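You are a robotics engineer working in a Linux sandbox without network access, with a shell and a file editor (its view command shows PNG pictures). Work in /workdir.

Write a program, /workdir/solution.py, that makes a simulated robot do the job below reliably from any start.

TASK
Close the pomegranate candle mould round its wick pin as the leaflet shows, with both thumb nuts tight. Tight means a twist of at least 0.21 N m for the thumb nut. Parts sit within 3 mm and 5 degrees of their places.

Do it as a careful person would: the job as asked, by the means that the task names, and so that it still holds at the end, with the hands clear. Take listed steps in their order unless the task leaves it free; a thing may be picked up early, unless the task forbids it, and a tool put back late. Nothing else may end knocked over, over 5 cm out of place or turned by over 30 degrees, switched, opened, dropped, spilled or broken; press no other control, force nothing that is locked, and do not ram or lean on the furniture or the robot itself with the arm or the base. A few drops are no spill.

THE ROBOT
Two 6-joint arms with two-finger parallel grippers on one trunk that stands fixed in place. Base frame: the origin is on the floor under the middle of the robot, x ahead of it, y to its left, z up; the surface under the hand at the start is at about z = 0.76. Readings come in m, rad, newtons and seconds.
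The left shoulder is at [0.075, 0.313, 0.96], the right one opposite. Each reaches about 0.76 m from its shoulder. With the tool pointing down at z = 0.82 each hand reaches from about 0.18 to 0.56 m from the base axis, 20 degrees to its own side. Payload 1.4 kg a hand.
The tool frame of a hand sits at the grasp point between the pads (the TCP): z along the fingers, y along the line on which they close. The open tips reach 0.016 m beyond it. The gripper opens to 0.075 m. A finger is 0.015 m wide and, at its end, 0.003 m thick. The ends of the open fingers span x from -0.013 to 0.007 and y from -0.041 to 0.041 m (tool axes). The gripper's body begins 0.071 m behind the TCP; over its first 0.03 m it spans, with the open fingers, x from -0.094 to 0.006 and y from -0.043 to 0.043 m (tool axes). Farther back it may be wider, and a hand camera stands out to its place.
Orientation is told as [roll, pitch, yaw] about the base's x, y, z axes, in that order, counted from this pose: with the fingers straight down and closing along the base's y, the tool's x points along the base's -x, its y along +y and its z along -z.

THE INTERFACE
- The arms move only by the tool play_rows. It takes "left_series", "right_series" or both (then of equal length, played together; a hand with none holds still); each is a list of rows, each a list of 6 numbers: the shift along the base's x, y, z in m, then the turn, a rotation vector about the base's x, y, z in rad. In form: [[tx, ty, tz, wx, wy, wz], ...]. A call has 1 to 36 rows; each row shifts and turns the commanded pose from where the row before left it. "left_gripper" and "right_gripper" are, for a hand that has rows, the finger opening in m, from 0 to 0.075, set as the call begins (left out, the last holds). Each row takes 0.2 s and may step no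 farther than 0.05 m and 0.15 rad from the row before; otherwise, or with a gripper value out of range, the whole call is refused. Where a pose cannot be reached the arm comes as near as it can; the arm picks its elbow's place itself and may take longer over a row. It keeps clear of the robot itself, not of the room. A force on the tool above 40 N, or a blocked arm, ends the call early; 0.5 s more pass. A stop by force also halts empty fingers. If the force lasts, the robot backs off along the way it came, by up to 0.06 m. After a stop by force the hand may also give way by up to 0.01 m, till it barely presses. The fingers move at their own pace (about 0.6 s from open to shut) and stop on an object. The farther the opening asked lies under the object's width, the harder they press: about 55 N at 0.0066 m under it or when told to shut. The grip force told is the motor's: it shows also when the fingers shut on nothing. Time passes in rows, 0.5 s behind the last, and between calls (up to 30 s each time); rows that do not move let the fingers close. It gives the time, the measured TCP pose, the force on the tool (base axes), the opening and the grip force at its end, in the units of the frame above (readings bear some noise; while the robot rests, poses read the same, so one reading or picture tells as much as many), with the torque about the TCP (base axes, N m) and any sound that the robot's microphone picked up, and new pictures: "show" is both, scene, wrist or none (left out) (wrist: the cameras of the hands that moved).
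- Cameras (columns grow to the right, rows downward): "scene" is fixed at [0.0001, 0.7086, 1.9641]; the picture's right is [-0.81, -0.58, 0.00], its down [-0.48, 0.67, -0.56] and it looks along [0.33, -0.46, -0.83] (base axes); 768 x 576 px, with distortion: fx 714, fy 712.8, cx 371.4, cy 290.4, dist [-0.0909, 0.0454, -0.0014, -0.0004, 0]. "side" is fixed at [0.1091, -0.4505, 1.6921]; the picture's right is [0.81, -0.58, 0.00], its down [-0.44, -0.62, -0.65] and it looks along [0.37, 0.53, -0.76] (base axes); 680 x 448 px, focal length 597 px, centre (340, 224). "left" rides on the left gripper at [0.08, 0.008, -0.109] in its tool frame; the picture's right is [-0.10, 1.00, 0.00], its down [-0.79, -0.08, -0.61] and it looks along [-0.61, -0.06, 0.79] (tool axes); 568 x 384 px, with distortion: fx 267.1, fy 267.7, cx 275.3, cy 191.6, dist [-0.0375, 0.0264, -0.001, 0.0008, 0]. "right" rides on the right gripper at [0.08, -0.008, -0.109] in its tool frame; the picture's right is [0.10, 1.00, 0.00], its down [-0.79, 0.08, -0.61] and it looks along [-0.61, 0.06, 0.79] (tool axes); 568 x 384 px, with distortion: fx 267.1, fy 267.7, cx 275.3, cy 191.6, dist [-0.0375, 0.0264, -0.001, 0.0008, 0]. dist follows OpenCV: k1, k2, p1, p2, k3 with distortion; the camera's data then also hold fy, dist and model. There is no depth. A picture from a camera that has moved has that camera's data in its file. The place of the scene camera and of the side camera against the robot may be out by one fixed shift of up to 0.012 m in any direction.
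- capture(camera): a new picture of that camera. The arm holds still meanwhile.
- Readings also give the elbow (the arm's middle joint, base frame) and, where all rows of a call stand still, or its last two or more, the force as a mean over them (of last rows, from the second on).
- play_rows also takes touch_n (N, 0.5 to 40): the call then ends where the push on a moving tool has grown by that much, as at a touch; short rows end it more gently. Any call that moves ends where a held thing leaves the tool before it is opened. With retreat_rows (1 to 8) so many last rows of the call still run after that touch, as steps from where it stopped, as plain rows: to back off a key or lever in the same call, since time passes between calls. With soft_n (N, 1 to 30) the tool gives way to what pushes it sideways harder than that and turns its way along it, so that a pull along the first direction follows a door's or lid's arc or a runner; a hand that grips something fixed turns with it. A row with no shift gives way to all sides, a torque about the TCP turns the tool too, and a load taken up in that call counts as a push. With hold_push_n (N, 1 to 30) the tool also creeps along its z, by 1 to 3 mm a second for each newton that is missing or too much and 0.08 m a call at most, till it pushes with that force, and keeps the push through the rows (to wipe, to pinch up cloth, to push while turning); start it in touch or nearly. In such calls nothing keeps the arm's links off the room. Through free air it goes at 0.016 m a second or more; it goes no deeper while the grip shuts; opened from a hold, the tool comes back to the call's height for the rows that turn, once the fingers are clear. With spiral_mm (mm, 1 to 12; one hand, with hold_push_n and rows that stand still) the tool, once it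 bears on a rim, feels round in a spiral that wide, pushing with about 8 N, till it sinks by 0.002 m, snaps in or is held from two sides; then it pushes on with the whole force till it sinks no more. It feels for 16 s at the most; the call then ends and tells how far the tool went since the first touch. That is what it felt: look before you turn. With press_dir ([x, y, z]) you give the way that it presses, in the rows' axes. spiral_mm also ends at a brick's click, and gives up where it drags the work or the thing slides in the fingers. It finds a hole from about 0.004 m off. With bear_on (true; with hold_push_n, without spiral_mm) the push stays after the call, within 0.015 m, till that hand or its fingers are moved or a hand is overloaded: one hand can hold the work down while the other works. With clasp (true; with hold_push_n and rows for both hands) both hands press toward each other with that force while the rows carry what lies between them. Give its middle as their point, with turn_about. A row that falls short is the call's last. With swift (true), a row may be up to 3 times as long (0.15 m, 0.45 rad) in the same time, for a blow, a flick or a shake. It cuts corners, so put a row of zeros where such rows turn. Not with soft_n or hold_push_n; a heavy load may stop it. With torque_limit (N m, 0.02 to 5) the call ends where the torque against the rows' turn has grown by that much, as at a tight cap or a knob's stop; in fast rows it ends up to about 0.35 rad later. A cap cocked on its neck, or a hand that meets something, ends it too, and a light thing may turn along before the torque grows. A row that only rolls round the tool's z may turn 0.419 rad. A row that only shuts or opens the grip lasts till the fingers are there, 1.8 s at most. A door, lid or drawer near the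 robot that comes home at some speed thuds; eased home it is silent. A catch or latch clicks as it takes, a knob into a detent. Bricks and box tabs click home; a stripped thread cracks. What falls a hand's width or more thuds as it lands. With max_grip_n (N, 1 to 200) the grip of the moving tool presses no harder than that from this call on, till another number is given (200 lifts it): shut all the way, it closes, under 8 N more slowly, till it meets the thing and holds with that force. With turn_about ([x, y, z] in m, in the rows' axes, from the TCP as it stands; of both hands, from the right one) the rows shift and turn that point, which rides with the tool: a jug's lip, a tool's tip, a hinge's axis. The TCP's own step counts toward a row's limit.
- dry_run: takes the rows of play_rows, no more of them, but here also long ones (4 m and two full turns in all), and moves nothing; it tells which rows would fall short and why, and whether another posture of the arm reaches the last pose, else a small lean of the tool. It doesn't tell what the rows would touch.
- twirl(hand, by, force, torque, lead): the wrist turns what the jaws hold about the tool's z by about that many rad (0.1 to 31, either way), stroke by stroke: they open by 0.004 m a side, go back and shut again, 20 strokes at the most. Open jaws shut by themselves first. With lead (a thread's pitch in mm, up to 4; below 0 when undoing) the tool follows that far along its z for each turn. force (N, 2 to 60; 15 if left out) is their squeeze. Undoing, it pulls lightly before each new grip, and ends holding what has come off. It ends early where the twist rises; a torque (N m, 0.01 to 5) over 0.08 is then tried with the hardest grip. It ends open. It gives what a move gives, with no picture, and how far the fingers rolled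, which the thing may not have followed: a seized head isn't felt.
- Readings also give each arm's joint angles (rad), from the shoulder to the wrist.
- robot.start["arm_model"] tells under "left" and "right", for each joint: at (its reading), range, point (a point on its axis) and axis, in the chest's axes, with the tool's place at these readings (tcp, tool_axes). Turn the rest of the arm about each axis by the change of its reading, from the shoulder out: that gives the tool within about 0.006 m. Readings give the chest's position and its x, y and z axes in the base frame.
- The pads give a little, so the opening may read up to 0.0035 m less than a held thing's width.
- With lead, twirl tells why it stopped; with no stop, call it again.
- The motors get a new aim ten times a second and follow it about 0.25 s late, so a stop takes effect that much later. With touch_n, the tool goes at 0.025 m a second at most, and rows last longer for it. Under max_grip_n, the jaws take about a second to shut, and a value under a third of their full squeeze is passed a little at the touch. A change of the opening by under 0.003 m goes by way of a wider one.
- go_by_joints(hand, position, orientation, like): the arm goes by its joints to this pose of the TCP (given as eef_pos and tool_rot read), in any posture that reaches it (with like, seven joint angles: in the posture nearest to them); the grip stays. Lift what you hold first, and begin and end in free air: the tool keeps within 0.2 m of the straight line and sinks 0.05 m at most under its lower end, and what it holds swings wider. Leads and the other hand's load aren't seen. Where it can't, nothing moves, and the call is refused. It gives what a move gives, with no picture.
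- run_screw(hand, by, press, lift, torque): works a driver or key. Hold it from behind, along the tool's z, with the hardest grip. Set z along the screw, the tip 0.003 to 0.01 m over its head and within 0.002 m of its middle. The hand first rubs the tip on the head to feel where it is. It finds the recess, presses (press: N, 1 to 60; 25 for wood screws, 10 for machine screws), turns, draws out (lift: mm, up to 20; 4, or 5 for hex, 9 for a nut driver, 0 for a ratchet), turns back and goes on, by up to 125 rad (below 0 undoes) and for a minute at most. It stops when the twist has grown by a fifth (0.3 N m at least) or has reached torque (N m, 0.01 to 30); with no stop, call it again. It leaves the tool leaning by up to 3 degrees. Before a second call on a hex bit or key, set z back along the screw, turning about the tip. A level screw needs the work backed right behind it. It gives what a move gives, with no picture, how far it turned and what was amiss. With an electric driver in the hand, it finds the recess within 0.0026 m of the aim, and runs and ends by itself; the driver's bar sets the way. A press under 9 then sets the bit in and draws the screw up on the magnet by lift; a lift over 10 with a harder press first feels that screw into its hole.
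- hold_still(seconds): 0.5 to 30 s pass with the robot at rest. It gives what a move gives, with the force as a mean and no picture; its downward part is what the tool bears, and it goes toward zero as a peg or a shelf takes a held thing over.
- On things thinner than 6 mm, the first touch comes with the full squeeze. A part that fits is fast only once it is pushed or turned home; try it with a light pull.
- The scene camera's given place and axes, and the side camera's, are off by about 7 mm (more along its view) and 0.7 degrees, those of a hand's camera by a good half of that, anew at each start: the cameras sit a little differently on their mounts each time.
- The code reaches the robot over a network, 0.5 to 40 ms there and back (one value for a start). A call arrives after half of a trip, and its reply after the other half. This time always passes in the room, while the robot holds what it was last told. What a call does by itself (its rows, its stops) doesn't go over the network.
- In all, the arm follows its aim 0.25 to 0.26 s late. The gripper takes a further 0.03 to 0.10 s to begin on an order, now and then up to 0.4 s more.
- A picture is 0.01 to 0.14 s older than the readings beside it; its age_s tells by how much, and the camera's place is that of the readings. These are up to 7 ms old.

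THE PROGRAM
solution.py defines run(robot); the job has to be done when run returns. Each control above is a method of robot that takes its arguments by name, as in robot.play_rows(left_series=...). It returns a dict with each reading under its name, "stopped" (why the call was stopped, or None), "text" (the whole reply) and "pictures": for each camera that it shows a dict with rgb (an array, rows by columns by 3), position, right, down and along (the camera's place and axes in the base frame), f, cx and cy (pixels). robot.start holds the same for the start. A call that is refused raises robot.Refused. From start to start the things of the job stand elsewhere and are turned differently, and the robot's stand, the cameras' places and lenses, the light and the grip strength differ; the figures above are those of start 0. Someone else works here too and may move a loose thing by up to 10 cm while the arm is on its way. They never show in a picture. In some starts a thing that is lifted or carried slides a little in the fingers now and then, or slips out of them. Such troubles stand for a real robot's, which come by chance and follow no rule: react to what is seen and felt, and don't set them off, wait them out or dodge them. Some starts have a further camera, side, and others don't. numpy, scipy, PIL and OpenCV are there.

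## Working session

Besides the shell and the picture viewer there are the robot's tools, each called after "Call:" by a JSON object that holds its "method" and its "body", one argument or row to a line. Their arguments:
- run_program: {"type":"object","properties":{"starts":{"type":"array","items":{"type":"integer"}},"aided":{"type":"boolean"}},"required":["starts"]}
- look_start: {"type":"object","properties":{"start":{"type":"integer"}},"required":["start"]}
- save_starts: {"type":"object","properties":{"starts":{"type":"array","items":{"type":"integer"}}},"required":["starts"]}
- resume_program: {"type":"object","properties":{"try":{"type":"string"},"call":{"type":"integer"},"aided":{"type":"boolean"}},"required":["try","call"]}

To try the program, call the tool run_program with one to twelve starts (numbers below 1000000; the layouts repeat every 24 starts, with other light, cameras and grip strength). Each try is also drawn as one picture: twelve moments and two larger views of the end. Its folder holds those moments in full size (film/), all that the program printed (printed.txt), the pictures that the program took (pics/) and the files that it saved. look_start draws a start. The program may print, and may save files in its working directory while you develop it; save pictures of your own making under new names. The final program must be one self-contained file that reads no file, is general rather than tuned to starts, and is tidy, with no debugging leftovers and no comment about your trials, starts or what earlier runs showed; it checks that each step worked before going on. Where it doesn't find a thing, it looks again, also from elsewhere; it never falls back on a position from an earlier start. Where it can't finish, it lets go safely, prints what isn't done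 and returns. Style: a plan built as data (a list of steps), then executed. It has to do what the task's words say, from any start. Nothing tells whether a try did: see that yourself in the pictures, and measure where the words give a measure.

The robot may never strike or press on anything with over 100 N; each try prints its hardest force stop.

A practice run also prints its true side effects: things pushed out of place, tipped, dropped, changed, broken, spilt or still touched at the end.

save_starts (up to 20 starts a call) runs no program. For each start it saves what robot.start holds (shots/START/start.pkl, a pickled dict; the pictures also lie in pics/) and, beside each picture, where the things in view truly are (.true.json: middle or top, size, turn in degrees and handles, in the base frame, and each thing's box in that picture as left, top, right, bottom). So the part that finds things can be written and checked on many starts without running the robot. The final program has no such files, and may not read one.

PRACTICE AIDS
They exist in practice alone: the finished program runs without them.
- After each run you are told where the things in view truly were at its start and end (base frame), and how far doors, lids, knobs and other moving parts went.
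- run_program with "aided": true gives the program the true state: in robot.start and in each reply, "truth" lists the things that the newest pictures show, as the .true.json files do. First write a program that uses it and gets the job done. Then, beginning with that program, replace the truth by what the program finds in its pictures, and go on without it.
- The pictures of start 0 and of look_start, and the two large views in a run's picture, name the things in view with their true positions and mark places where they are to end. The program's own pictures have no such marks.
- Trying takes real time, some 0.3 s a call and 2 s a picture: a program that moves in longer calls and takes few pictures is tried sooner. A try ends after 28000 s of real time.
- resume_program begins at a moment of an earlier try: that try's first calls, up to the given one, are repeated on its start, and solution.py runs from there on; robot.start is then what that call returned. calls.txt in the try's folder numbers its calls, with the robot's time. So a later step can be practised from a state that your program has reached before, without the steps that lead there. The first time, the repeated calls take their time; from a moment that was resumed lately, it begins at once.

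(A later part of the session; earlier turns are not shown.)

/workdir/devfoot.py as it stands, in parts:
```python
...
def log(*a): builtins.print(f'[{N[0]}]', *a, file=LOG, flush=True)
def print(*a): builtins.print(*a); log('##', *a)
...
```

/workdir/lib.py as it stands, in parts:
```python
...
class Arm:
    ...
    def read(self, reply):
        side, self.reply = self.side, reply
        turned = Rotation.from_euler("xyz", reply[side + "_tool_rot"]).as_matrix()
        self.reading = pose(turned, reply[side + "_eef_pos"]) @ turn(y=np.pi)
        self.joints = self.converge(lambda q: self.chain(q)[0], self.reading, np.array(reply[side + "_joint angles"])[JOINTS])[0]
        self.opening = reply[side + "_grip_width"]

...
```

```bash
cd /workdir && cat > r3.py <<'E'
import re,glob,numpy as np
rows=[]
for f in sorted(glob.glob('runs/0[34]*/log.txt')):
    step='';prev={}
    L=open(f).read().split('\n')
    for i,l in enumerate(L):
        if '== STEP' in l: step=l.split('STEP ')[1][:22]
        m=re.match(r'\[(\d+)\]\s+(clamp pla|upper mou|lower mou|thumb nut|pin holde) m([\d.]+) s([\d.]+) \[(.*?)\] sur([\d.]+) err\[(.*?)\]',l)
        if not m: continue
        n,name,ma,se=int(m[1]),m[2],float(m[3]),float(m[4]); st=np.array(m[5].split(),float); e=np.array(m[7].split(),float)
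        if name=='clamp pla' and 'bearings' not in step:
            jump=np.linalg.norm(e-prev.get(name,e))
            rows.append((f[5:-8],n,step,ma,se,np.linalg.norm(st[:3]),float(m[6]),jump,e,L[i+1][6:60].strip()))
        prev[name]=e
print(len(rows),'plate corrections; seen quantiles',np.quantile([r[4] for r in rows],[.02,.1,.25,.5]))
for r in rows:
    if r[7]>3.5 or r[5]>9: print(r[0],r[1],r[2],'m%.2f s%.2f step%.0f sur%.1f jump%.1f'%r[3:8],r[8],'|',r[9][:34])
E
python3 r3.py | cut -c1-170
```

```text
3351 plate corrections; seen quantiles [0.28 0.44 0.65 0.79]
030_start1 8 get the left arm's bea m0.80 s0.94 step3 sur2.8 jump6.9 [10.3  3.7 -0.5] | spot_plate True
030_start1 11 get the left arm's bea m0.76 s0.98 step4 sur2.5 jump3.7 [ 8.7  7.  -0.5] | look l [448.4  60.6 892.1]
030_start1 27 get the right arm's be m0.66 s0.73 step30 sur1.4 jump0.8 [ 7.8  8.6 -0.5] | spot_plate True
030_start10 6 get the left arm's bea m0.76 s0.98 step9 sur0.9 jump0.0 [ 6.5 -6.  -0.5] | spot_plate True
030_start10 25 get the right arm's be m0.65 s0.95 step20 sur3.0 jump9.4 [ 0.4 -6.6 -0.5] | spot_plate True
030_start11 31 get the right arm's be m0.62 s0.98 step16 sur2.9 jump19.3 [ 8.5  6.5 -0.5] | spot_plate True
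030_start12 6 get the left arm's bea m0.83 s0.80 step9 sur1.1 jump0.0 [ 8.  -6.4 -0.5] | spot_plate True
030_start12 9 get the left arm's bea m0.74 s0.98 step2 sur2.0 jump5.3 [ 3.9 -9.7 -0.5] | spot_plate True
030_start12 25 get the right arm's be m0.64 s0.93 step13 sur0.9 jump2.0 [ 3.2 -3.9 -0.5] | spot_plate True
030_start15 9 get the left arm's bea m0.77 s0.96 step2 sur1.6 jump6.0 [-7.4 -7.7 -0.5] | spot_plate True
030_start15 12 get the left arm's bea m0.74 s0.90 step2 sur2.3 jump3.9 [-11.2  -6.9  -0.5] | look l [407.  -34.9 891.6]
030_start15 25 get the right arm's be m0.69 s0.95 step13 sur2.0 jump14.4 [-1.9  2.3 -0.5] | spot_plate True
030_start28 9 get the left arm's bea m0.78 s0.99 step5 sur3.3 jump15.2 [24.8 12.  -0.5] | spot_plate True
030_start28 12 get the left arm's bea m0.78 s0.92 step4 sur1.9 jump3.8 [22.2  9.2 -0.5] | look l [458.8  49.3 891.6]
030_start28 18 get the left arm's bea m0.80 s0.97 step0 sur1.5 jump4.0 [19.8  6.2 -0.5] | look l [469.3  55.1 894.6]
030_start28 25 get the right arm's be m0.70 s0.71 step25 sur2.5 jump11.4 [11.6 -4.6 -0.5] | spot_plate True
030_start28 178 stand the wick pin in  m0.67 s0.79 step10 sur6.9 jump6.1 [16.7 -8.8 -0.5] | lower mou m0.81 s0.94 [-1.5 -0.8  
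030_start28 185 stand the wick pin in  m0.73 s0.77 step6 sur5.0 jump4.9 [13.  -5.6 -0.5] | lower mou m0.79 s0.95 [ 0.4  0.1 -
030_start28 274 stand the wick pin in  m0.70 s0.81 step1 sur1.4 jump4.1 [13.4 -7.1 -0.6] | lower mou m0.79 s0.98 [0.4 0.  0.4
030_start3 8 get the left arm's bea m0.72 s0.99 step3 sur1.7 jump3.8 [-0.2 -1.6 -0.5] | spot_plate True
030_start3 24 get the right arm's be m0.70 s0.67 step10 sur0.9 jump1.8 [-5.5  1.8 -0.5] | spot_plate True
030_start4 8 get the left arm's bea m0.77 s0.95 step5 sur3.7 jump14.4 [23.  12.7 -0.5] | spot_plate True
030_start4 24 get the right arm's be m0.71 s0.79 step22 sur2.4 jump11.2 [10.5 -3.6 -0.5] | spot_plate True
030_start4 296 stand the wick pin in  m0.62 s0.67 step4 sur5.3 jump4.7 [-0.6 -4.6 -0.5] | MISS lower mou m0.76 s0.83 sur7.1
030_start4 304 stand the wick pin in  m0.61 s0.66 step4 sur1.8 jump4.1 [ 2.9 -6.7 -0.5] | lower mou m0.76 s0.83 [-0.  -0.2  
030_start4 311 stand the wick pin in  m0.65 s0.69 step3 sur3.7 jump3.9 [-0.6 -4.9 -0.5] | lower mou m0.77 s0.86 [-0.1 -1.6 -
030_start4 334 stand the wick pin in  m0.63 s0.69 step4 sur1.7 jump3.8 [ 1.8 -6.7 -0.5] | MISS lower mou m0.78 s0.88 sur7.0
030_start4 420 stand the wick pin in  m0.73 s0.80 step7 sur2.4 jump7.7 [ 8.5 -5.5 -0.6] | lower mou m0.81 s0.97 [ 0.3  0.3  
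030_start5 8 get the left arm's bea m0.80 s0.97 step4 sur2.7 jump6.3 [-5.1  0.3 -0.5] | spot_plate True
030_start5 24 get the right arm's be m0.68 s0.94 step10 sur0.9 jump2.1 [-7.3  4.8 -0.5] | spot_plate True
030_start7 9 get the left arm's bea m0.75 s0.98 step6 sur5.0 jump8.8 [ 9.8 -8.5 -0.5] | spot_plate True
030_start7 25 get the right arm's be m0.64 s0.97 step16 sur0.9 jump1.4 [ 6.4 -3.5 -0.5] | spot_plate True
030_start8 6 get the left arm's bea m0.72 s0.93 step11 sur1.1 jump0.0 [ 9.3 -4.8 -0.5] | spot_plate True
030_start8 9 get the left arm's bea m0.79 s0.96 step2 sur1.8 jump4.3 [ 5.  -4.4 -0.5] | spot_plate True
030_start8 25 get the right arm's be m0.72 s0.98 step8 sur2.0 jump8.5 [ 9.8  2.1 -0.5] | spot_plate True
030_start8 37 get the right arm's be m0.77 s1.00 step3 sur1.9 jump3.6 [ 6.5  0.3 -0.5] | look r [459.6 -53.6 892.5]
030_start9 11 get the left arm's bea m0.78 s0.89 step3 sur2.8 jump5.0 [-5.7 -0.3 -0.5] | look l [442.9  39.7 890.6]
030_start9 24 get the right arm's be m0.67 s0.89 step12 sur1.4 jump4.4 [-2.   5.6 -0.5] | spot_plate True
031_start100 8 get the left arm's bea m0.70 s0.97 step5 sur3.5 jump12.8 [21.7 10.5 -0.5] | spot_plate True
031_start100 24 get the right arm's be m0.70 s0.75 step23 sur2.3 jump10.1 [10.3 -4.1 -0.5] | spot_plate True
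031_start102 8 get the left arm's bea m0.74 s0.98 step2 sur3.3 jump11.1 [ 2.5 11.3 -0.5] | spot_plate True
031_start102 24 get the right arm's be m0.68 s0.97 step28 sur1.7 jump5.4 [ 6.1 13.3 -0.5] | spot_plate True
031_start103 9 get the left arm's bea m0.74 s0.96 step4 sur3.9 jump6.7 [ 7.1 -6.8 -0.5] | spot_plate True
031_start103 25 get the right arm's be m0.67 s0.97 step14 sur0.9 jump1.4 [ 4.1 -2.8 -0.5] | spot_plate True
031_start105 8 get the left arm's bea m0.78 s0.98 step1 sur1.3 jump4.3 [-3.1 -0.2 -0.5] | spot_plate True
031_start105 11 get the left arm's bea m0.78 s0.90 step3 sur3.0 jump4.8 [-7.8  0.6 -0.5] | look l [440.8  40.3 893.1]
031_start105 24 get the right arm's be m0.68 s0.83 step10 sur1.4 jump3.4 [-3.7  4.6 -0.5] | spot_plate True
031_start105 27 get the right arm's be m0.65 s0.96 step2 sur2.1 jump4.4 [ 0.1  6.8 -0.5] | spot_plate True
031_start106 25 get the right arm's be m0.67 s0.98 step17 sur2.8 jump6.5 [-3.2 -7.3 -0.5] | spot_plate True
031_start107 31 get the right arm's be m0.67 s0.98 step15 sur3.2 jump22.5 [ 9.3  7.9 -0.5] | spot_plate True
031_start109 11 get the left arm's bea m0.78 s0.89 step3 sur2.5 jump4.6 [11.8 -0.1 -0.5] | look l [439.6  95.  890.6]
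031_start109 24 get the right arm's be m0.65 s0.57 step16 sur2.6 jump13.6 [ 1.5 -8.2 -0.5] | spot_plate True
031_start112 9 get the left arm's bea m0.75 s0.97 step2 sur2.9 jump4.6 [14.1  2.5 -0.5] | spot_plate True
031_start112 18 get the left arm's bea m0.80 s0.96 step3 sur2.1 jump5.4 [ 8.3  6.5 -0.5] | look l [451.7  40.6 892.7]
031_start112 25 get the right arm's be m0.65 s0.96 step14 sur2.3 jump10.7 [ 1.7 -1.5 -0.5] | spot_plate True
031_start119 11 get the left arm's bea m0.77 s0.97 step2 sur2.9 jump3.8 [ 1.5 -3.6 -0.5] | spot_plate True
031_start119 30 get the right arm's be m0.61 s0.96 step15 sur1.0 jump2.3 [ 4.2  3.1 -0.5] | spot_plate True
031_start119 33 get the right arm's be m0.61 s0.94 step3 sur6.7 jump19.4 [15.5 18.9 -0.5] | spot_plate True
031_start96 11 get the left arm's bea m0.77 s0.92 step3 sur2.7 jump5.8 [ 7.9  0.2 -0.5] | look l [456.5  68.7 891.7]
031_start96 24 get the right arm's be m0.71 s0.66 step11 sur1.5 jump4.3 [ 3.2 -1.4 -0.5] | spot_plate True
031_start97 8 get the left arm's bea m0.77 s0.97 step3 sur2.3 jump5.9 [ 7.6  4.8 -0.5] | spot_plate True
031_start97 24 get the right arm's be m0.64 s0.95 step27 sur1.4 jump2.9 [ 8.   9.3 -0.5] | spot_plate True
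031_start97 30 get the right arm's be m0.63 s0.94 step3 sur3.0 jump3.8 [ 5.9  7.1 -0.5] | look r [417.8  69.7 892.5]
031_start98 18 get the left arm's bea m0.78 s1.00 step2 sur1.8 jump4.1 [ 3.9  1.9 -0.5] | look l [474.   49.2 891.9]
031_start98 25 get the right arm's be m0.72 s0.81 step15 sur1.8 jump1.3 [ 4.8  1.2 -0.5] | spot_plate True
032_start0 11 get the left arm's bea m0.78 s0.91 step4 sur3.3 jump7.0 [10.6  2.7 -0.5] | look l [459.3  71.4 891.6]
032_start0 17 get the left arm's bea m0.76 s0.97 step3 sur1.7 jump4.8 [ 5.   3.4 -0.5] | look l [459.1  79.  893.2]
032_start0 24 get the right arm's be m0.72 s0.66 step8 sur1.8 jump5.3 [ 1.8  1.3 -0.5] | spot_plate True
032_start1 8 get the left arm's bea m0.81 s0.94 step3 sur2.4 jump5.1 [ 8.5  3.2 -0.5] | spot_plate True
032_start1 11 get the left arm's bea m0.75 s0.99 step3 sur2.4 jump3.6 [ 7.6  6.7 -0.5] | look l [447.1  59.8 892.3]
032_start1 27 get the right arm's be m0.65 s0.73 step28 sur1.4 jump1.9 [ 7.8  8.2 -0.5] | spot_plate True
032_start11 9 get the left arm's bea m0.78 s0.96 step5 sur2.8 jump4.0 [-8.5 -2.7 -0.5] | spot_plate True
032_start11 31 get the right arm's be m0.61 s0.98 step16 sur3.0 jump19.3 [ 8.2  7.  -0.5] | spot_plate True
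032_start2 6 get the left arm's bea m0.73 s0.95 step9 sur1.1 jump0.0 [10.4 -2.7 -0.5] | spot_plate True
032_start2 26 get the right arm's be m0.69 s0.78 step16 sur1.8 jump2.0 [ 4.7  0.4 -0.5] | spot_plate True
032_start3 8 get the left arm's bea m0.72 s0.99 step3 sur2.3 jump4.7 [ 0.1 -0.7 -0.5] | spot_plate True
032_start3 24 get the right arm's be m0.71 s0.67 step11 sur1.0 jump2.0 [-5.7  1.3 -0.5] | spot_plate True
032_start5 8 get the left arm's bea m0.80 s0.97 step4 sur2.6 jump6.0 [-4.5  0.2 -0.5] | spot_plate True
032_start5 24 get the right arm's be m0.67 s0.94 step11 sur0.9 jump1.8 [-7.3  4.7 -0.5] | spot_plate True
032_start6 11 get the left arm's bea m0.79 s0.88 step4 sur3.0 jump7.7 [-2.7  5.  -0.5] | look l [431.5  27.1 891.7]
032_start6 17 get the left arm's bea m0.79 s0.96 step2 sur1.9 jump3.8 [-5.1  1.8 -0.5] | look l [435.7  28.5 892.8]
032_start6 24 get the right arm's be m0.66 s0.92 step23 sur1.9 jump10.0 [ 3.7 10.5 -0.5] | spot_plate True
032_start8 6 get the left arm's bea m0.72 s0.94 step11 sur1.0 jump0.0 [ 8.9 -4.5 -0.5] | spot_plate True
032_start8 9 get the left arm's bea m0.78 s0.96 step2 sur2.0 jump6.0 [ 3.1 -3.  -0.5] | spot_plate True
032_start8 25 get the right arm's be m0.73 s0.99 step8 sur2.1 jump10.1 [ 9.9  0.7 -0.5] | spot_plate True
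032_start8 37 get the right arm's be m0.78 s0.99 step4 sur2.2 jump4.1 [ 7.  -1.2 -0.5] | look r [460.2 -55.5 892.8]
033_start11 9 get the left arm's bea m0.79 s0.96 step4 sur2.7 jump4.0 [-9.4 -3.4 -0.5] | spot_plate True
033_start11 31 get the right arm's be m0.62 s0.98 step14 sur3.0 jump21.1 [ 8.6  6.  -0.5] | spot_plate True
033_start11 238 stand the wick pin in  m0.63 s0.77 step6 sur4.6 jump4.8 [10.1  9.4 -4.2] | lower mou m0.83 s0.91 [ 2.4 -0.6  
033_start12 6 get the left arm's bea m0.83 s0.80 step10 sur1.1 jump0.0 [ 8.1 -6.2 -0.5] | spot_plate True
033_start12 9 get the left arm's bea m0.74 s0.98 step3 sur2.4 jump6.4 [ 2.3 -8.8 -0.5] | spot_plate True
033_start12 25 get the right arm's be m0.65 s0.93 step14 sur0.8 jump2.0 [ 2.3 -3.6 -0.5] | spot_plate True
033_start15 9 get the left arm's bea m0.77 s0.96 step4 sur2.5 jump8.2 [-10.5  -6.6  -0.5] | spot_plate True
033_start15 25 get the right arm's be m0.69 s0.95 step10 sur1.9 jump13.1 [ 0.6  1.2 -0.5] | spot_plate True
033_start21 9 get the left arm's bea m0.75 s1.00 step3 sur1.4 jump4.0 [12.1 -1.7 -0.5] | spot_plate True
033_start21 25 get the right arm's be m0.68 s0.65 step12 sur1.5 jump8.4 [ 4.5 -2.5 -0.5] | spot_plate True
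033_start3 8 get the left arm's bea m0.72 s0.99 step3 sur2.3 jump5.9 [ 1.9 -0.6 -0.5] | spot_plate True
033_start3 11 get the left arm's bea m0.79 s0.89 step2 sur3.1 jump3.8 [-1.4  1.2 -0.5] | look l [444.4  67.4 890.3]
033_start3 24 get the right arm's be m0.70 s0.66 step10 sur1.1 jump3.4 [-5.6  1.1 -0.5] | spot_plate True
033_start4 8 get the left arm's bea m0.76 s0.96 step5 sur3.8 jump13.8 [22.2 11.4 -0.5] | spot_plate True
033_start4 24 get the right arm's be m0.70 s0.76 step22 sur2.3 jump10.7 [ 9.6 -3.8 -0.5] | spot_plate True
033_start5 8 get the left arm's bea m0.80 s0.97 step3 sur2.6 jump5.6 [-4.2  0.3 -0.5] | spot_plate True
033_start5 24 get the right arm's be m0.67 s0.94 step11 sur1.0 jump2.3 [-7.3  3.8 -0.5] | spot_plate True
033_start8 6 get the left arm's bea m0.72 s0.94 step11 sur1.0 jump0.0 [ 8.9 -4.5 -0.5] | spot_plate True
033_start8 9 get the left arm's bea m0.79 s0.96 step3 sur2.1 jump5.6 [ 3.5 -3.1 -0.5] | spot_plate True
033_start8 25 get the right arm's be m0.72 s0.99 step8 sur2.1 jump8.5 [10.2  2.2 -0.5] | spot_plate True
033_start8 37 get the right arm's be m0.77 s0.99 step3 sur2.1 jump3.7 [ 7.5  0.2 -0.5] | look r [461.2 -54.  893. ]
035_start241 5 get the left arm's bea m0.79 s0.90 step10 sur1.0 jump0.0 [ 4.  -0.6 -0.5] | spot_plate True
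035_start241 8 get the left arm's bea m0.80 s0.98 step4 sur2.6 jump5.6 [ 4.5  5.  -0.5] | spot_plate True
035_start241 24 get the right arm's be m0.67 s0.97 step28 sur1.7 jump5.2 [ 8.1 10.5 -0.5] | spot_plate True
035_start246 8 get the left arm's bea m0.72 s0.98 step1 sur1.7 jump3.6 [ 1.5  6.1 -0.5] | spot_plate True
035_start246 11 get the left arm's bea m0.75 s0.91 step4 sur2.6 jump5.3 [-3.8  6.7 -0.5] | look l [430.7  28.  892.2]
035_start246 24 get the right arm's be m0.66 s0.97 step23 sur2.0 jump11.1 [ 5.2 11.8 -0.5] | spot_plate True
036_start252 9 get the left arm's bea m0.75 s0.97 step2 sur1.7 jump4.7 [ 4.1 -7.6 -0.5] | spot_plate True
036_start252 25 get the right arm's be m0.61 s0.96 step13 sur0.8 jump1.8 [ 2.  -2.6 -0.5] | spot_plate True
036_start252 31 get the right arm's be m0.65 s0.94 step2 sur2.2 jump3.8 [-2.2 -7.4 -0.5] | look r [425.4 -32.5 891.4]
036_start253 24 get the right arm's be m0.68 s0.58 step19 sur2.8 jump14.5 [-0.2 -9.4 -0.5] | spot_plate True
036_start254 9 get the left arm's bea m0.80 s0.96 step4 sur2.1 jump3.9 [ 2.5 -2.6 -0.5] | spot_plate True
036_start254 25 get the right arm's be m0.72 s0.86 step10 sur1.6 jump11.2 [ 8.6  6.7 -0.5] | spot_plate True
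036_start254 37 get the right arm's be m0.79 s0.98 step3 sur2.3 jump3.6 [ 2.3  3.8 -0.5] | look r [459.8 -85.4 892.3]
036_start255 9 get the left arm's bea m0.77 s0.96 step4 sur2.8 jump8.2 [-10.4  -6.   -0.5] | spot_plate True
036_start255 25 get the right arm's be m0.68 s0.93 step11 sur1.9 jump13.8 [ 0.8  2.9 -0.5] | spot_plate True
036_start256 8 get the left arm's bea m0.79 s0.97 step2 sur3.1 jump6.8 [17.3  3.4 -0.5] | spot_plate True
036_start256 17 get the left arm's bea m0.80 s0.96 step4 sur2.6 jump6.1 [ 9.9  7.6 -0.5] | look l [453.8  43.  893. ]
036_start256 24 get the right arm's be m0.68 s0.91 step14 sur2.2 jump12.3 [ 2.6 -1.4 -0.5] | spot_plate True
036_start256 290 start the second thumb m0.68 s0.30 step30 sur2.8 jump10.9 [-8.9 -0.3 -0.5] | MISS upper mou m0.07 s0.70 sur2.1
036_start256 296 tighten the first thum m0.86 s0.84 step12 sur5.1 jump9.7 [ 0.5 -2.5 -0.8] | upper mou m0.77 s0.83 [-0.5 -0.1  
036_start257 24 get the right arm's be m0.62 s0.93 step15 sur1.5 jump1.4 [-9.8  1.3 -0.5] | spot_plate True
036_start258 5 get the left arm's bea m0.82 s0.53 step12 sur2.5 jump0.0 [ 3.1  6.  -0.5] | spot_plate True
036_start258 11 get the left arm's bea m0.78 s0.90 step2 sur2.8 jump4.7 [-2.   6.9 -0.5] | look l [439.9 114.8 890.8]
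036_start259 8 get the left arm's bea m0.76 s0.96 step3 sur2.8 jump4.4 [11.6 -3.4 -0.5] | spot_plate True
036_start259 24 get the right arm's be m0.64 s0.97 step14 sur1.3 jump2.1 [ 7.   0.2 -0.5] | spot_plate True
036_start260 6 get the left arm's bea m0.75 s0.86 step14 sur2.5 jump0.0 [20.7  1.6 -0.5] | spot_plate True
036_start260 25 get the right arm's be m0.69 s0.56 step26 sur1.9 jump8.9 [13.8 -6.3 -0.5] | spot_plate True
036_start260 31 get the right arm's be m0.66 s0.89 step4 sur3.1 jump6.3 [  7.2 -12.3  -0.5] | look r [428.4 -87.1 892. ]
036_start260 156 stand the wick pin in  m0.68 s0.74 step8 sur5.1 jump4.8 [ 11.2 -13.5  -0.5] | lower mou m0.82 s0.85 [ 0.7  0.8 -
036_start261 9 get the left arm's bea m0.72 s0.99 step3 sur1.6 jump5.9 [13.5 -1.9 -0.5] | spot_plate True
036_start261 25 get the right arm's be m0.69 s0.64 step13 sur1.9 jump14.2 [ 3.4 -7.5 -0.5] | spot_plate True
036_start262 12 get the left arm's bea m0.78 s0.89 step6 sur2.7 jump9.2 [ 7.5 -5.  -0.5] | spot_plate True
036_start262 34 get the right arm's be m0.68 s0.84 step13 sur1.8 jump4.5 [ 0.1 -5.5 -0.5] | spot_plate True
036_start263 30 get the right arm's be m0.64 s0.95 step15 sur0.9 jump1.5 [ 4.5  2.6 -0.5] | spot_plate True
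036_start263 33 get the right arm's be m0.65 s0.94 step3 sur7.2 jump19.5 [15.3 18.8 -0.5] | spot_plate True
038_start15 9 get the left arm's bea m0.76 s0.97 step4 sur2.4 jump8.2 [-10.2  -7.5  -0.5] | spot_plate True
038_start15 25 get the right arm's be m0.69 s0.95 step11 sur2.0 jump14.2 [ 0.1  1.6 -0.5] | spot_plate True
038_start16 24 get the right arm's be m0.63 s0.96 step17 sur2.0 jump6.9 [ 4.2 -3.4 -0.5] | spot_plate True
038_start16 311 start the second thumb m0.67 s0.30 step30 sur3.2 jump12.6 [-10.4  -1.7  -0.5] | MISS upper mou m0.12 s0.72 sur4.3
038_start18 5 get the left arm's bea m0.83 s0.53 step12 sur2.5 jump0.0 [ 3.5  5.5 -0.5] | spot_plate True
038_start18 11 get the left arm's bea m0.78 s0.88 step2 sur2.8 jump5.0 [-2.7  6.9 -0.5] | look l [438.4 115.2 890.8]
038_start18 24 get the right arm's be m0.66 s0.73 step9 sur1.9 jump2.4 [-2.7  6.6 -0.5] | spot_plate True
038_start21 9 get the left arm's bea m0.75 s1.00 step2 sur1.4 jump4.7 [13.  -1.6 -0.5] | spot_plate True
038_start21 25 get the right arm's be m0.67 s0.65 step11 sur1.8 jump12.6 [ 2.5 -6.7 -0.5] | spot_plate True
038_start21 28 get the right arm's be m0.66 s0.95 step4 sur5.0 jump3.6 [ 3.7 -3.3 -0.5] | spot_plate True
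038_start22 12 get the left arm's bea m0.78 s0.97 step6 sur2.8 jump8.9 [ 8.2 -5.6 -0.5] | spot_plate True
038_start22 34 get the right arm's be m0.73 s0.79 step13 sur1.8 jump4.5 [ 0.3 -5.4 -0.5] | spot_plate True
038_start22 37 get the right arm's be m0.73 s0.91 step2 sur2.3 jump4.2 [ 4.4 -4.5 -0.5] | spot_plate True
038_start23 30 get the right arm's be m0.63 s0.94 step16 sur0.7 jump0.5 [ 6.1  3.  -0.5] | spot_plate True
038_start23 33 get the right arm's be m0.62 s0.92 step3 sur7.1 jump18.5 [15.7 18.8 -0.5] | spot_plate True
038_start241 5 get the left arm's bea m0.78 s0.90 step9 sur1.0 jump0.0 [ 3.8 -1.3 -0.5] | spot_plate True
038_start241 8 get the left arm's bea m0.80 s0.98 step4 sur2.4 jump5.4 [ 3.4  4.1 -0.5] | spot_plate True
038_start241 24 get the right arm's be m0.67 s0.96 step28 sur1.7 jump5.2 [ 7.1 11.  -0.5] | spot_plate True
038_start266 24 get the right arm's be m0.68 s0.87 step15 sur1.4 jump2.2 [ 4.7  0.6 -0.5] | spot_plate True
038_start270 8 get the left arm's bea m0.74 s0.98 step2 sur2.1 jump5.4 [ 2.4  4.8 -0.5] | spot_plate True
038_start270 24 get the right arm's be m0.63 s0.99 step26 sur1.8 jump6.6 [ 4.2 11.8 -0.5] | spot_plate True
038_start4 8 get the left arm's bea m0.77 s0.95 step5 sur4.2 jump14.4 [22.4 12.9 -0.5] | spot_plate True
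038_start4 24 get the right arm's be m0.71 s0.79 step23 sur2.4 jump11.6 [10.8 -3.1 -0.5] | spot_plate True
038_start5 8 get the left arm's bea m0.80 s0.97 step4 sur2.7 jump6.7 [-4.8  0.8 -0.5] | spot_plate True
038_start5 24 get the right arm's be m0.67 s0.94 step10 sur0.8 jump1.9 [-7.2  4.5 -0.5] | spot_plate True
038_start6 11 get the left arm's bea m0.79 s0.88 step4 sur2.8 jump7.2 [-2.   4.9 -0.5] | look l [430.6  27.3 890.7]
038_start6 24 get the right arm's be m0.66 s0.93 step23 sur2.0 jump11.0 [ 4.1 10.6 -0.5] | spot_plate True
040_start280 6 get the left arm's bea m0.79 s0.96 step9 sur1.4 jump0.0 [11.7  0.6 -0.5] | spot_plate True
040_start280 9 get the left arm's bea m0.75 s0.97 step2 sur3.1 jump3.5 [14.5  2.7 -0.5] | spot_plate True
040_start280 18 get the left arm's bea m0.79 s0.95 step4 sur2.5 jump6.7 [ 5.5  7.3 -0.5] | look l [448.3  41.7 892.9]
040_start280 25 get the right arm's be m0.63 s0.96 step11 sur2.1 jump8.9 [ 0.6  0.9 -0.5] | spot_plate True
040_start280 394 start the second thumb m0.65 s0.28 step31 sur3.5 jump13.7 [-12.9   1.6  -0.3] | MISS upper mou m0.13 s0.75 sur5.2
040_start280 410 start the second thumb m0.84 s0.84 step12 sur4.4 jump13.2 [-0.2  2.3  1. ] | thumb nut m0.74 s1.00 [-0.5  0.7 -
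040_start288 11 get the left arm's bea m0.77 s0.92 step4 sur2.9 jump7.6 [ 8.8 -0.3 -0.5] | look l [456.8  69.3 892.5]
040_start288 17 get the left arm's bea m0.72 s0.98 step2 sur1.6 jump4.9 [ 3.6 -2.9 -0.5] | look l [456.7  72.1 893.1]
040_start288 24 get the right arm's be m0.69 s0.66 step9 sur1.6 jump3.3 [ 1.7 -2.3 -0.5] | spot_plate True
040_start289 8 get the left arm's bea m0.82 s0.94 step4 sur2.9 jump6.9 [ 3.2  3.9 -0.5] | spot_plate True
040_start289 11 get the left arm's bea m0.75 s0.98 step2 sur2.1 jump4.5 [ 2.3  8.3 -0.5] | look l [442.1  62.2 891.5]
040_start289 24 get the right arm's be m0.64 s0.96 step26 sur1.6 jump4.5 [ 6.1 10.3 -0.5] | spot_plate True
040_start290 24 get the right arm's be m0.72 s0.83 step16 sur1.5 jump0.7 [ 5.8  1.5 -0.5] | spot_plate True
040_start290 178 stand the wick pin in  m0.69 s0.63 step6 sur4.1 jump5.0 [ 6.4 -0.3 -4.3] | lower mou m0.84 s0.73 [ 2.9 -0.8  
040_start291 8 get the left arm's bea m0.73 s0.98 step3 sur1.8 jump3.7 [-3.  -0.9 -0.5] | spot_plate True
040_start291 24 get the right arm's be m0.73 s0.66 step13 sur0.8 jump0.9 [-6.5  0.8 -0.5] | spot_plate True
040_start292 9 get the left arm's bea m0.76 s0.94 step6 sur5.1 jump13.7 [20.4 10.5 -0.5] | spot_plate True
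040_start292 12 get the left arm's bea m0.77 s0.89 step4 sur1.6 jump4.4 [16.5  8.5 -0.5] | look l [454.4  47.9 893.9]
040_start292 25 get the right arm's be m0.68 s0.74 step21 sur1.8 jump7.3 [ 8.6 -2.7 -0.5] | spot_plate True
040_start293 8 get the left arm's bea m0.81 s0.96 step4 sur2.7 jump5.8 [-4.1 -1.6 -0.5] | spot_plate True
040_start293 11 get the left arm's bea m0.80 s1.00 step2 sur2.3 jump3.6 [-4.9  1.9 -0.5] | look l [417.3  61.5 891.2]
040_start293 24 get the right arm's be m0.66 s0.94 step13 sur1.0 jump1.2 [-8.1  4.2 -0.5] | spot_plate True
040_start294 25 get the right arm's be m0.62 s0.99 step25 sur1.8 jump7.9 [ 5.  12.1 -0.5] | spot_plate True
040_start295 9 get the left arm's bea m0.75 s0.99 step4 sur3.4 jump4.1 [ 4.7 -4.4 -0.5] | spot_plate True
040_start295 25 get the right arm's be m0.66 s0.96 step10 sur0.7 jump0.7 [ 3.2  0.2 -0.5] | spot_plate True
040_start296 6 get the left arm's bea m0.72 s0.93 step11 sur0.9 jump0.0 [ 7.6 -4.1 -0.5] | spot_plate True
040_start296 9 get the left arm's bea m0.80 s0.92 step2 sur1.8 jump4.6 [ 3.1 -3.4 -0.5] | spot_plate True
040_start296 25 get the right arm's be m0.74 s0.99 step8 sur1.9 jump8.0 [ 9.   3.1 -0.5] | spot_plate True
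040_start297 8 get the left arm's bea m0.79 s0.97 step1 sur1.9 jump4.8 [-3.4  0.1 -0.5] | spot_plate True
040_start297 24 get the right arm's be m0.68 s0.87 step11 sur1.2 jump3.4 [-2.   5.3 -0.5] | spot_plate True
040_start297 27 get the right arm's be m0.65 s0.96 step2 sur2.2 jump4.1 [ 1.7  7.  -0.5] | spot_plate True
040_start298 25 get the right arm's be m0.64 s0.98 step18 sur3.0 jump8.8 [-3.7 -9.2 -0.5] | spot_plate True
```

```bash
cd /workdir && grep -B12 -A6 "STOP.*force" runs/040_start292/log.txt | cut -c1-170; echo ....; grep -B8 -A3 "upper mould half isn't where" runs/040_start292/log.txt | cut -c1-170; echo ....; grep "stands\|##" runs/040_start295/log.txt | cut -c1-170; echo ....; grep -B14 "put aside thumb nut" runs/040_start290/log.txt | cut -c1-150; grep -c "resists False" runs/040*/log.txt runs/038*/log.txt | grep -v ":0"
```

```text
[241]   line z806.0  lag[ 0.5 -1.8 -2.3 -0.7 -0.2 -0.4] F[ 0.2  0.6 -1.2] Tz-0.01 w57.5 e127
[242]   line z802.9  lag[ 0.1 -1.6 -2.4 -0.7 -0.2 -0.4] F[ 0.1 -0.3 -1. ] Tz-0.01 w57.5 e127
[243]   line z800.1  lag[ 0.6 -1.9 -2.1 -0.7 -0.2 -0.4] F[-0.2 -0.6 -1.4] Tz0.01 w57.5 e127
[244]   line z797.1  lag[ 0.1 -2.  -2.1 -0.7 -0.2 -0.4] F[ 0.4  0.  -0.4] Tz-0.03 w57.5 e127
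[245]   line z793.4  lag[-0.3 -1.1 -2.8 -0.7 -0.2 -0.3] F[-0.8 -1.  -1.4] Tz0.04 w57.5 e128
[246]   line z790.9  lag[-0.1 -1.3 -2.4 -0.8 -0.1 -0.3] F[-1.7 -1.9 -0.2] Tz0.01 w57.5 e128
[247]   line z787.9  lag[-0.2 -1.7 -2.3 -0.7 -0.2 -0.3] F[-0.1 -0.5 -0.4] Tz0.01 w57.5 e128
[248]   line z786.9  lag[-0.8 -1.2 -0.4 -0.6  0.1 -0.4] F[ 0.9 -1.6  3.9] Tz0.00 w57.5 e128
[249]   line z785.7  lag[-1.5 -1.1  1.4 -0.2  0.5 -0.4] F[ 2.1 -5.4 11.3] Tz-0.07 w57.5 e128
[250]   line z784.7  lag[-1.7 -1.1  3.4 -0.1  0.7 -0.4] F[ 2.1 -8.1 17.1] Tz-0.08 w57.5 e128
[251]   line z783.6  lag[-1.9 -1.4  5.4 -0.3  0.9 -0.3] F[ -0.1 -10.2  26.5] Tz-0.18 w57.5 e128
[252]   line z781.1  lag[-3.  -2.5  5.9 -0.4  1.1 -0.4] F[-1.4 -6.9 30.4] Tz-0.24 w57.5 e128
[253]    STOP stopped in row 4 (right hand): the force on the tool passed its limit at 41 N (the readings are from after the stop); the commanded pose is 
[254]   line z784.9  lag[ 0.1 -0.   0.   0.   0.   0. ] F[-1.1 -5.2 17.7] Tz-0.13 w57.5 e128
[260]  look r [ 265.9 -117.5  915.3]
[260]     rec pink [273.1 -70. ] low0:0.62 upp0:0.80 1.0s
[263]  look r [261.1 -68.3 887.2]
[263]     rec pink [269.3 -66.6] low0:0.62 upp0:0.84 0.6s
[263]     upper mou m0.84 s1.00 [ 0.   0.  -0.  -0.5 -0.4 -0. ] sur0.2 err[ 2.3 -2.1 -0. ] tilt 0.7/0
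....
[260]  look r [ 265.9 -117.5  915.3]
[260]     rec pink [273.1 -70. ] low0:0.62 upp0:0.80 1.0s
[263]  look r [261.1 -68.3 887.2]
[263]     rec pink [269.3 -66.6] low0:0.62 upp0:0.84 0.6s
[263]     upper mou m0.84 s1.00 [ 0.   0.  -0.  -0.5 -0.4 -0. ] sur0.2 err[ 2.3 -2.1 -0. ] tilt 0.7/0
[263]  grasp upper mould half left lean0 [ 0.  0. 27.] (0, 0.07500000000000001) 0.3s
[267]  look l [269.6 -61.9 852.5]
[267]     MISS upper mou m0.10 s1.00 sur3.3
[267] ## To close the mould with the upper half: the upper mould half isn't where it was.
[272]  look l [279.9  -6.2 918.8]
[272]     rec pink [299.8  -3.4] low0:0.61 upp0:0.85 0.6s
[275]  look l [298.2  -2.4 890.1]
....
[171]  stands True [ 3.1 -2. ] err[ 0.7 -3.3  0.4] tilt 3.7/3 [ 2. -1.] scores 0.72 0.78 0.81 0.65
[197]  stands True [-2.2 -2.3] err[ 0.1 -4.6  0.4] tilt 3.1/3 [-2. -1.] scores 0.73 0.58 0.61 0.79
[223]  stands True [4.1 0.7] err[ 0.1 -2.   0.5] tilt 4.2/4 [3. 0.] scores 0.70 0.76 0.81 0.79
[248]  stands True [-1.  -2.9] err[-0.2 -3.3  0.7] tilt 3.1/3 [-1. -2.] scores 0.74 0.75 0.82 0.66
[273]  stands True [ 3.7 -1.6] err[ 0.4 -2.9  0.8] tilt 4.0/4 [ 2. -1.] scores 0.70 0.78 0.81 0.74
[299]  stands True [ 2.2 -3.1] err[-0.  -4.1  0.4] tilt 3.8/4 [ 1. -2.] scores 0.60 0.68 0.60 0.80
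[312] ## To stand the wick pin in the lower half: the wick pin keeps leaning.
[324]  stands True [-2.3  4.1] err[-1.1 -3.2  0.2] tilt 4.7/4 [-1.  3.] scores 0.70 0.55 0.59 0.75
[350]  stands True [-1.1 -1.5] err[-0.1 -3.2  0.7] tilt 1.8/2 [-1. -1.] scores 0.55 0.57 0.70 0.80
[350] ## The wick pin stands within 1.9 degrees of upright.
[396] ## To start the first thumb nut: the thumb nut isn't where it was.
[487] ## The mould is closed and both thumb nuts are tight.
[487] ## 03:25:46 calls 487 pics 113 real 1006s (moves 822, pics 98)
....
[360]  look r [ 637.6 -334.5  854.8]
[360]     thumb nut m0.78 s1.00 [ 0.   0.3  0.6 -0.7 -0.4  2.7] sur0.5 err[-2.4 -6.5 -1.6] tilt 0.7/0
[361]   line z827.9 T lag[ 0.8 -0.1 -0.8  0.  -0.2  0.5] F[-3.9  0.5  0. ] Tz0.04 w45.1 e52
[363]  look r [ 637.6 -335.5  828. ]
[363]     thumb nut m0.77 s1.00 [-0.   0.   0.6 -0.5 -0.6  0.1] sur0.9 err[-2.5 -6.6 -1.1] tilt 0.9/0
[364]   line z807.0 T lag[-1.3  0.  -2.  -0.2  0.3 -0.3] F[ 2.9 -0.6 -0.4] Tz0.03 w45.1 e55
[366]  look r [ 635.3 -335.3  807. ]
[366]     thumb nut m0.78 s1.00 [ 0.2  0.2  0.8 -0.1 -0.7  0.3] sur1.6 err[-2.4 -6.4 -0.7] tilt 0.9/0
[367]   line z799.6 T lag[ 0.8 -1.5  3.  -0.1  0.1 -0.4] F[ 2.9 -0.7  1.2] Tz-0.01 w45.1 e56
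[369]   line z786.1 T lag[-2.3  0.9 -3.5 -0.   0.  -0. ] F[ 6.1 -1.4 -2.2] Tz0.01 w45.1 e59
[370]   grip w27.0
[371]   line z811.5  lag[-0.   0.3 -3.  -0.1 -0.2 -0. ] F[-1.1  0.8 -2.4] Tz0.01 w27.0 e56
[374]  look r [ 637.6 -335.5  903.1]
[374]     held m0.76 [-0.8 -0.1 -0.3 -0.1 -1.7  0.1] w27.0 err[-2.5 -7.7 -0.8] tilt 2.5/1
[374] ##    put aside thumb nut
runs/038_start241/log.txt:2
```

```bash
cd /workdir; ls; wc -l src/*; md5sum final_v9.py solution.py
```

```text
a1.py
build.sh
c6.pkl
c6.py
c7.py
c8.py
c9.py
cal.py
cal2.py
cal3.py
cal4.py
cal5.py
col.py
d1.py
d2.py
d3.py
data.py
dev.py
devfoot.py
e1.py
e2.py
ed.py
ed1.py
ed10.py
ed2.py
ed3.py
ed4.py
ed5.py
ed6.py
ed7.py
ed8.py
ed9.py
ex1.py
ex_base.py
f1.py
f2.py
final_v9.py
fing.py
fing2.py
fits.pkl
g1.py
g2.py
geo.py
h1.py
h2.py
h3.py
kin.py
lib.py
mk.sh
mo.py
mont.py
n1.py
n2.py
n3.py
n4.py
off.py
p1.py
p2.py
p3.py
p4.py
p5.py
p6.py
p7.py
p8.pkl
p8.py
p8r.pkl
p9.py
pics
q1.py
q2.py
r1.py
r2.py
r3.py
runs
shots
solution.py
src
src_old
src_v1
src_v2
src_v4
src_v5
src_v6
src_v7
src_v8
src_v9
start0
t1.py
t2.py
t3.py
t4.py
t5.py
t6.py
t6.txt
t7.py
t8.py
tab.py
v
x1.py
x2.py
x3.py
x4.py
x5.py
x6.py
x7.py
xb.py
xdrop.py
xdropn.py
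xrake.py
xshort.py
   22 src/00_head.py
   89 src/10_geometry.py
  190 src/20_shapes.py
  227 src/30_vision.py
  240 src/40_arm.py
   89 src/50_belief.py
  338 src/60_scene.py
  286 src/70_handling.py
  238 src/80_job.py
 1719 total
69cfa41fe32c04cafe13f2660f6d012b  final_v9.py
6e57e49cd31a80656273fdc4135a3d98  solution.py
```

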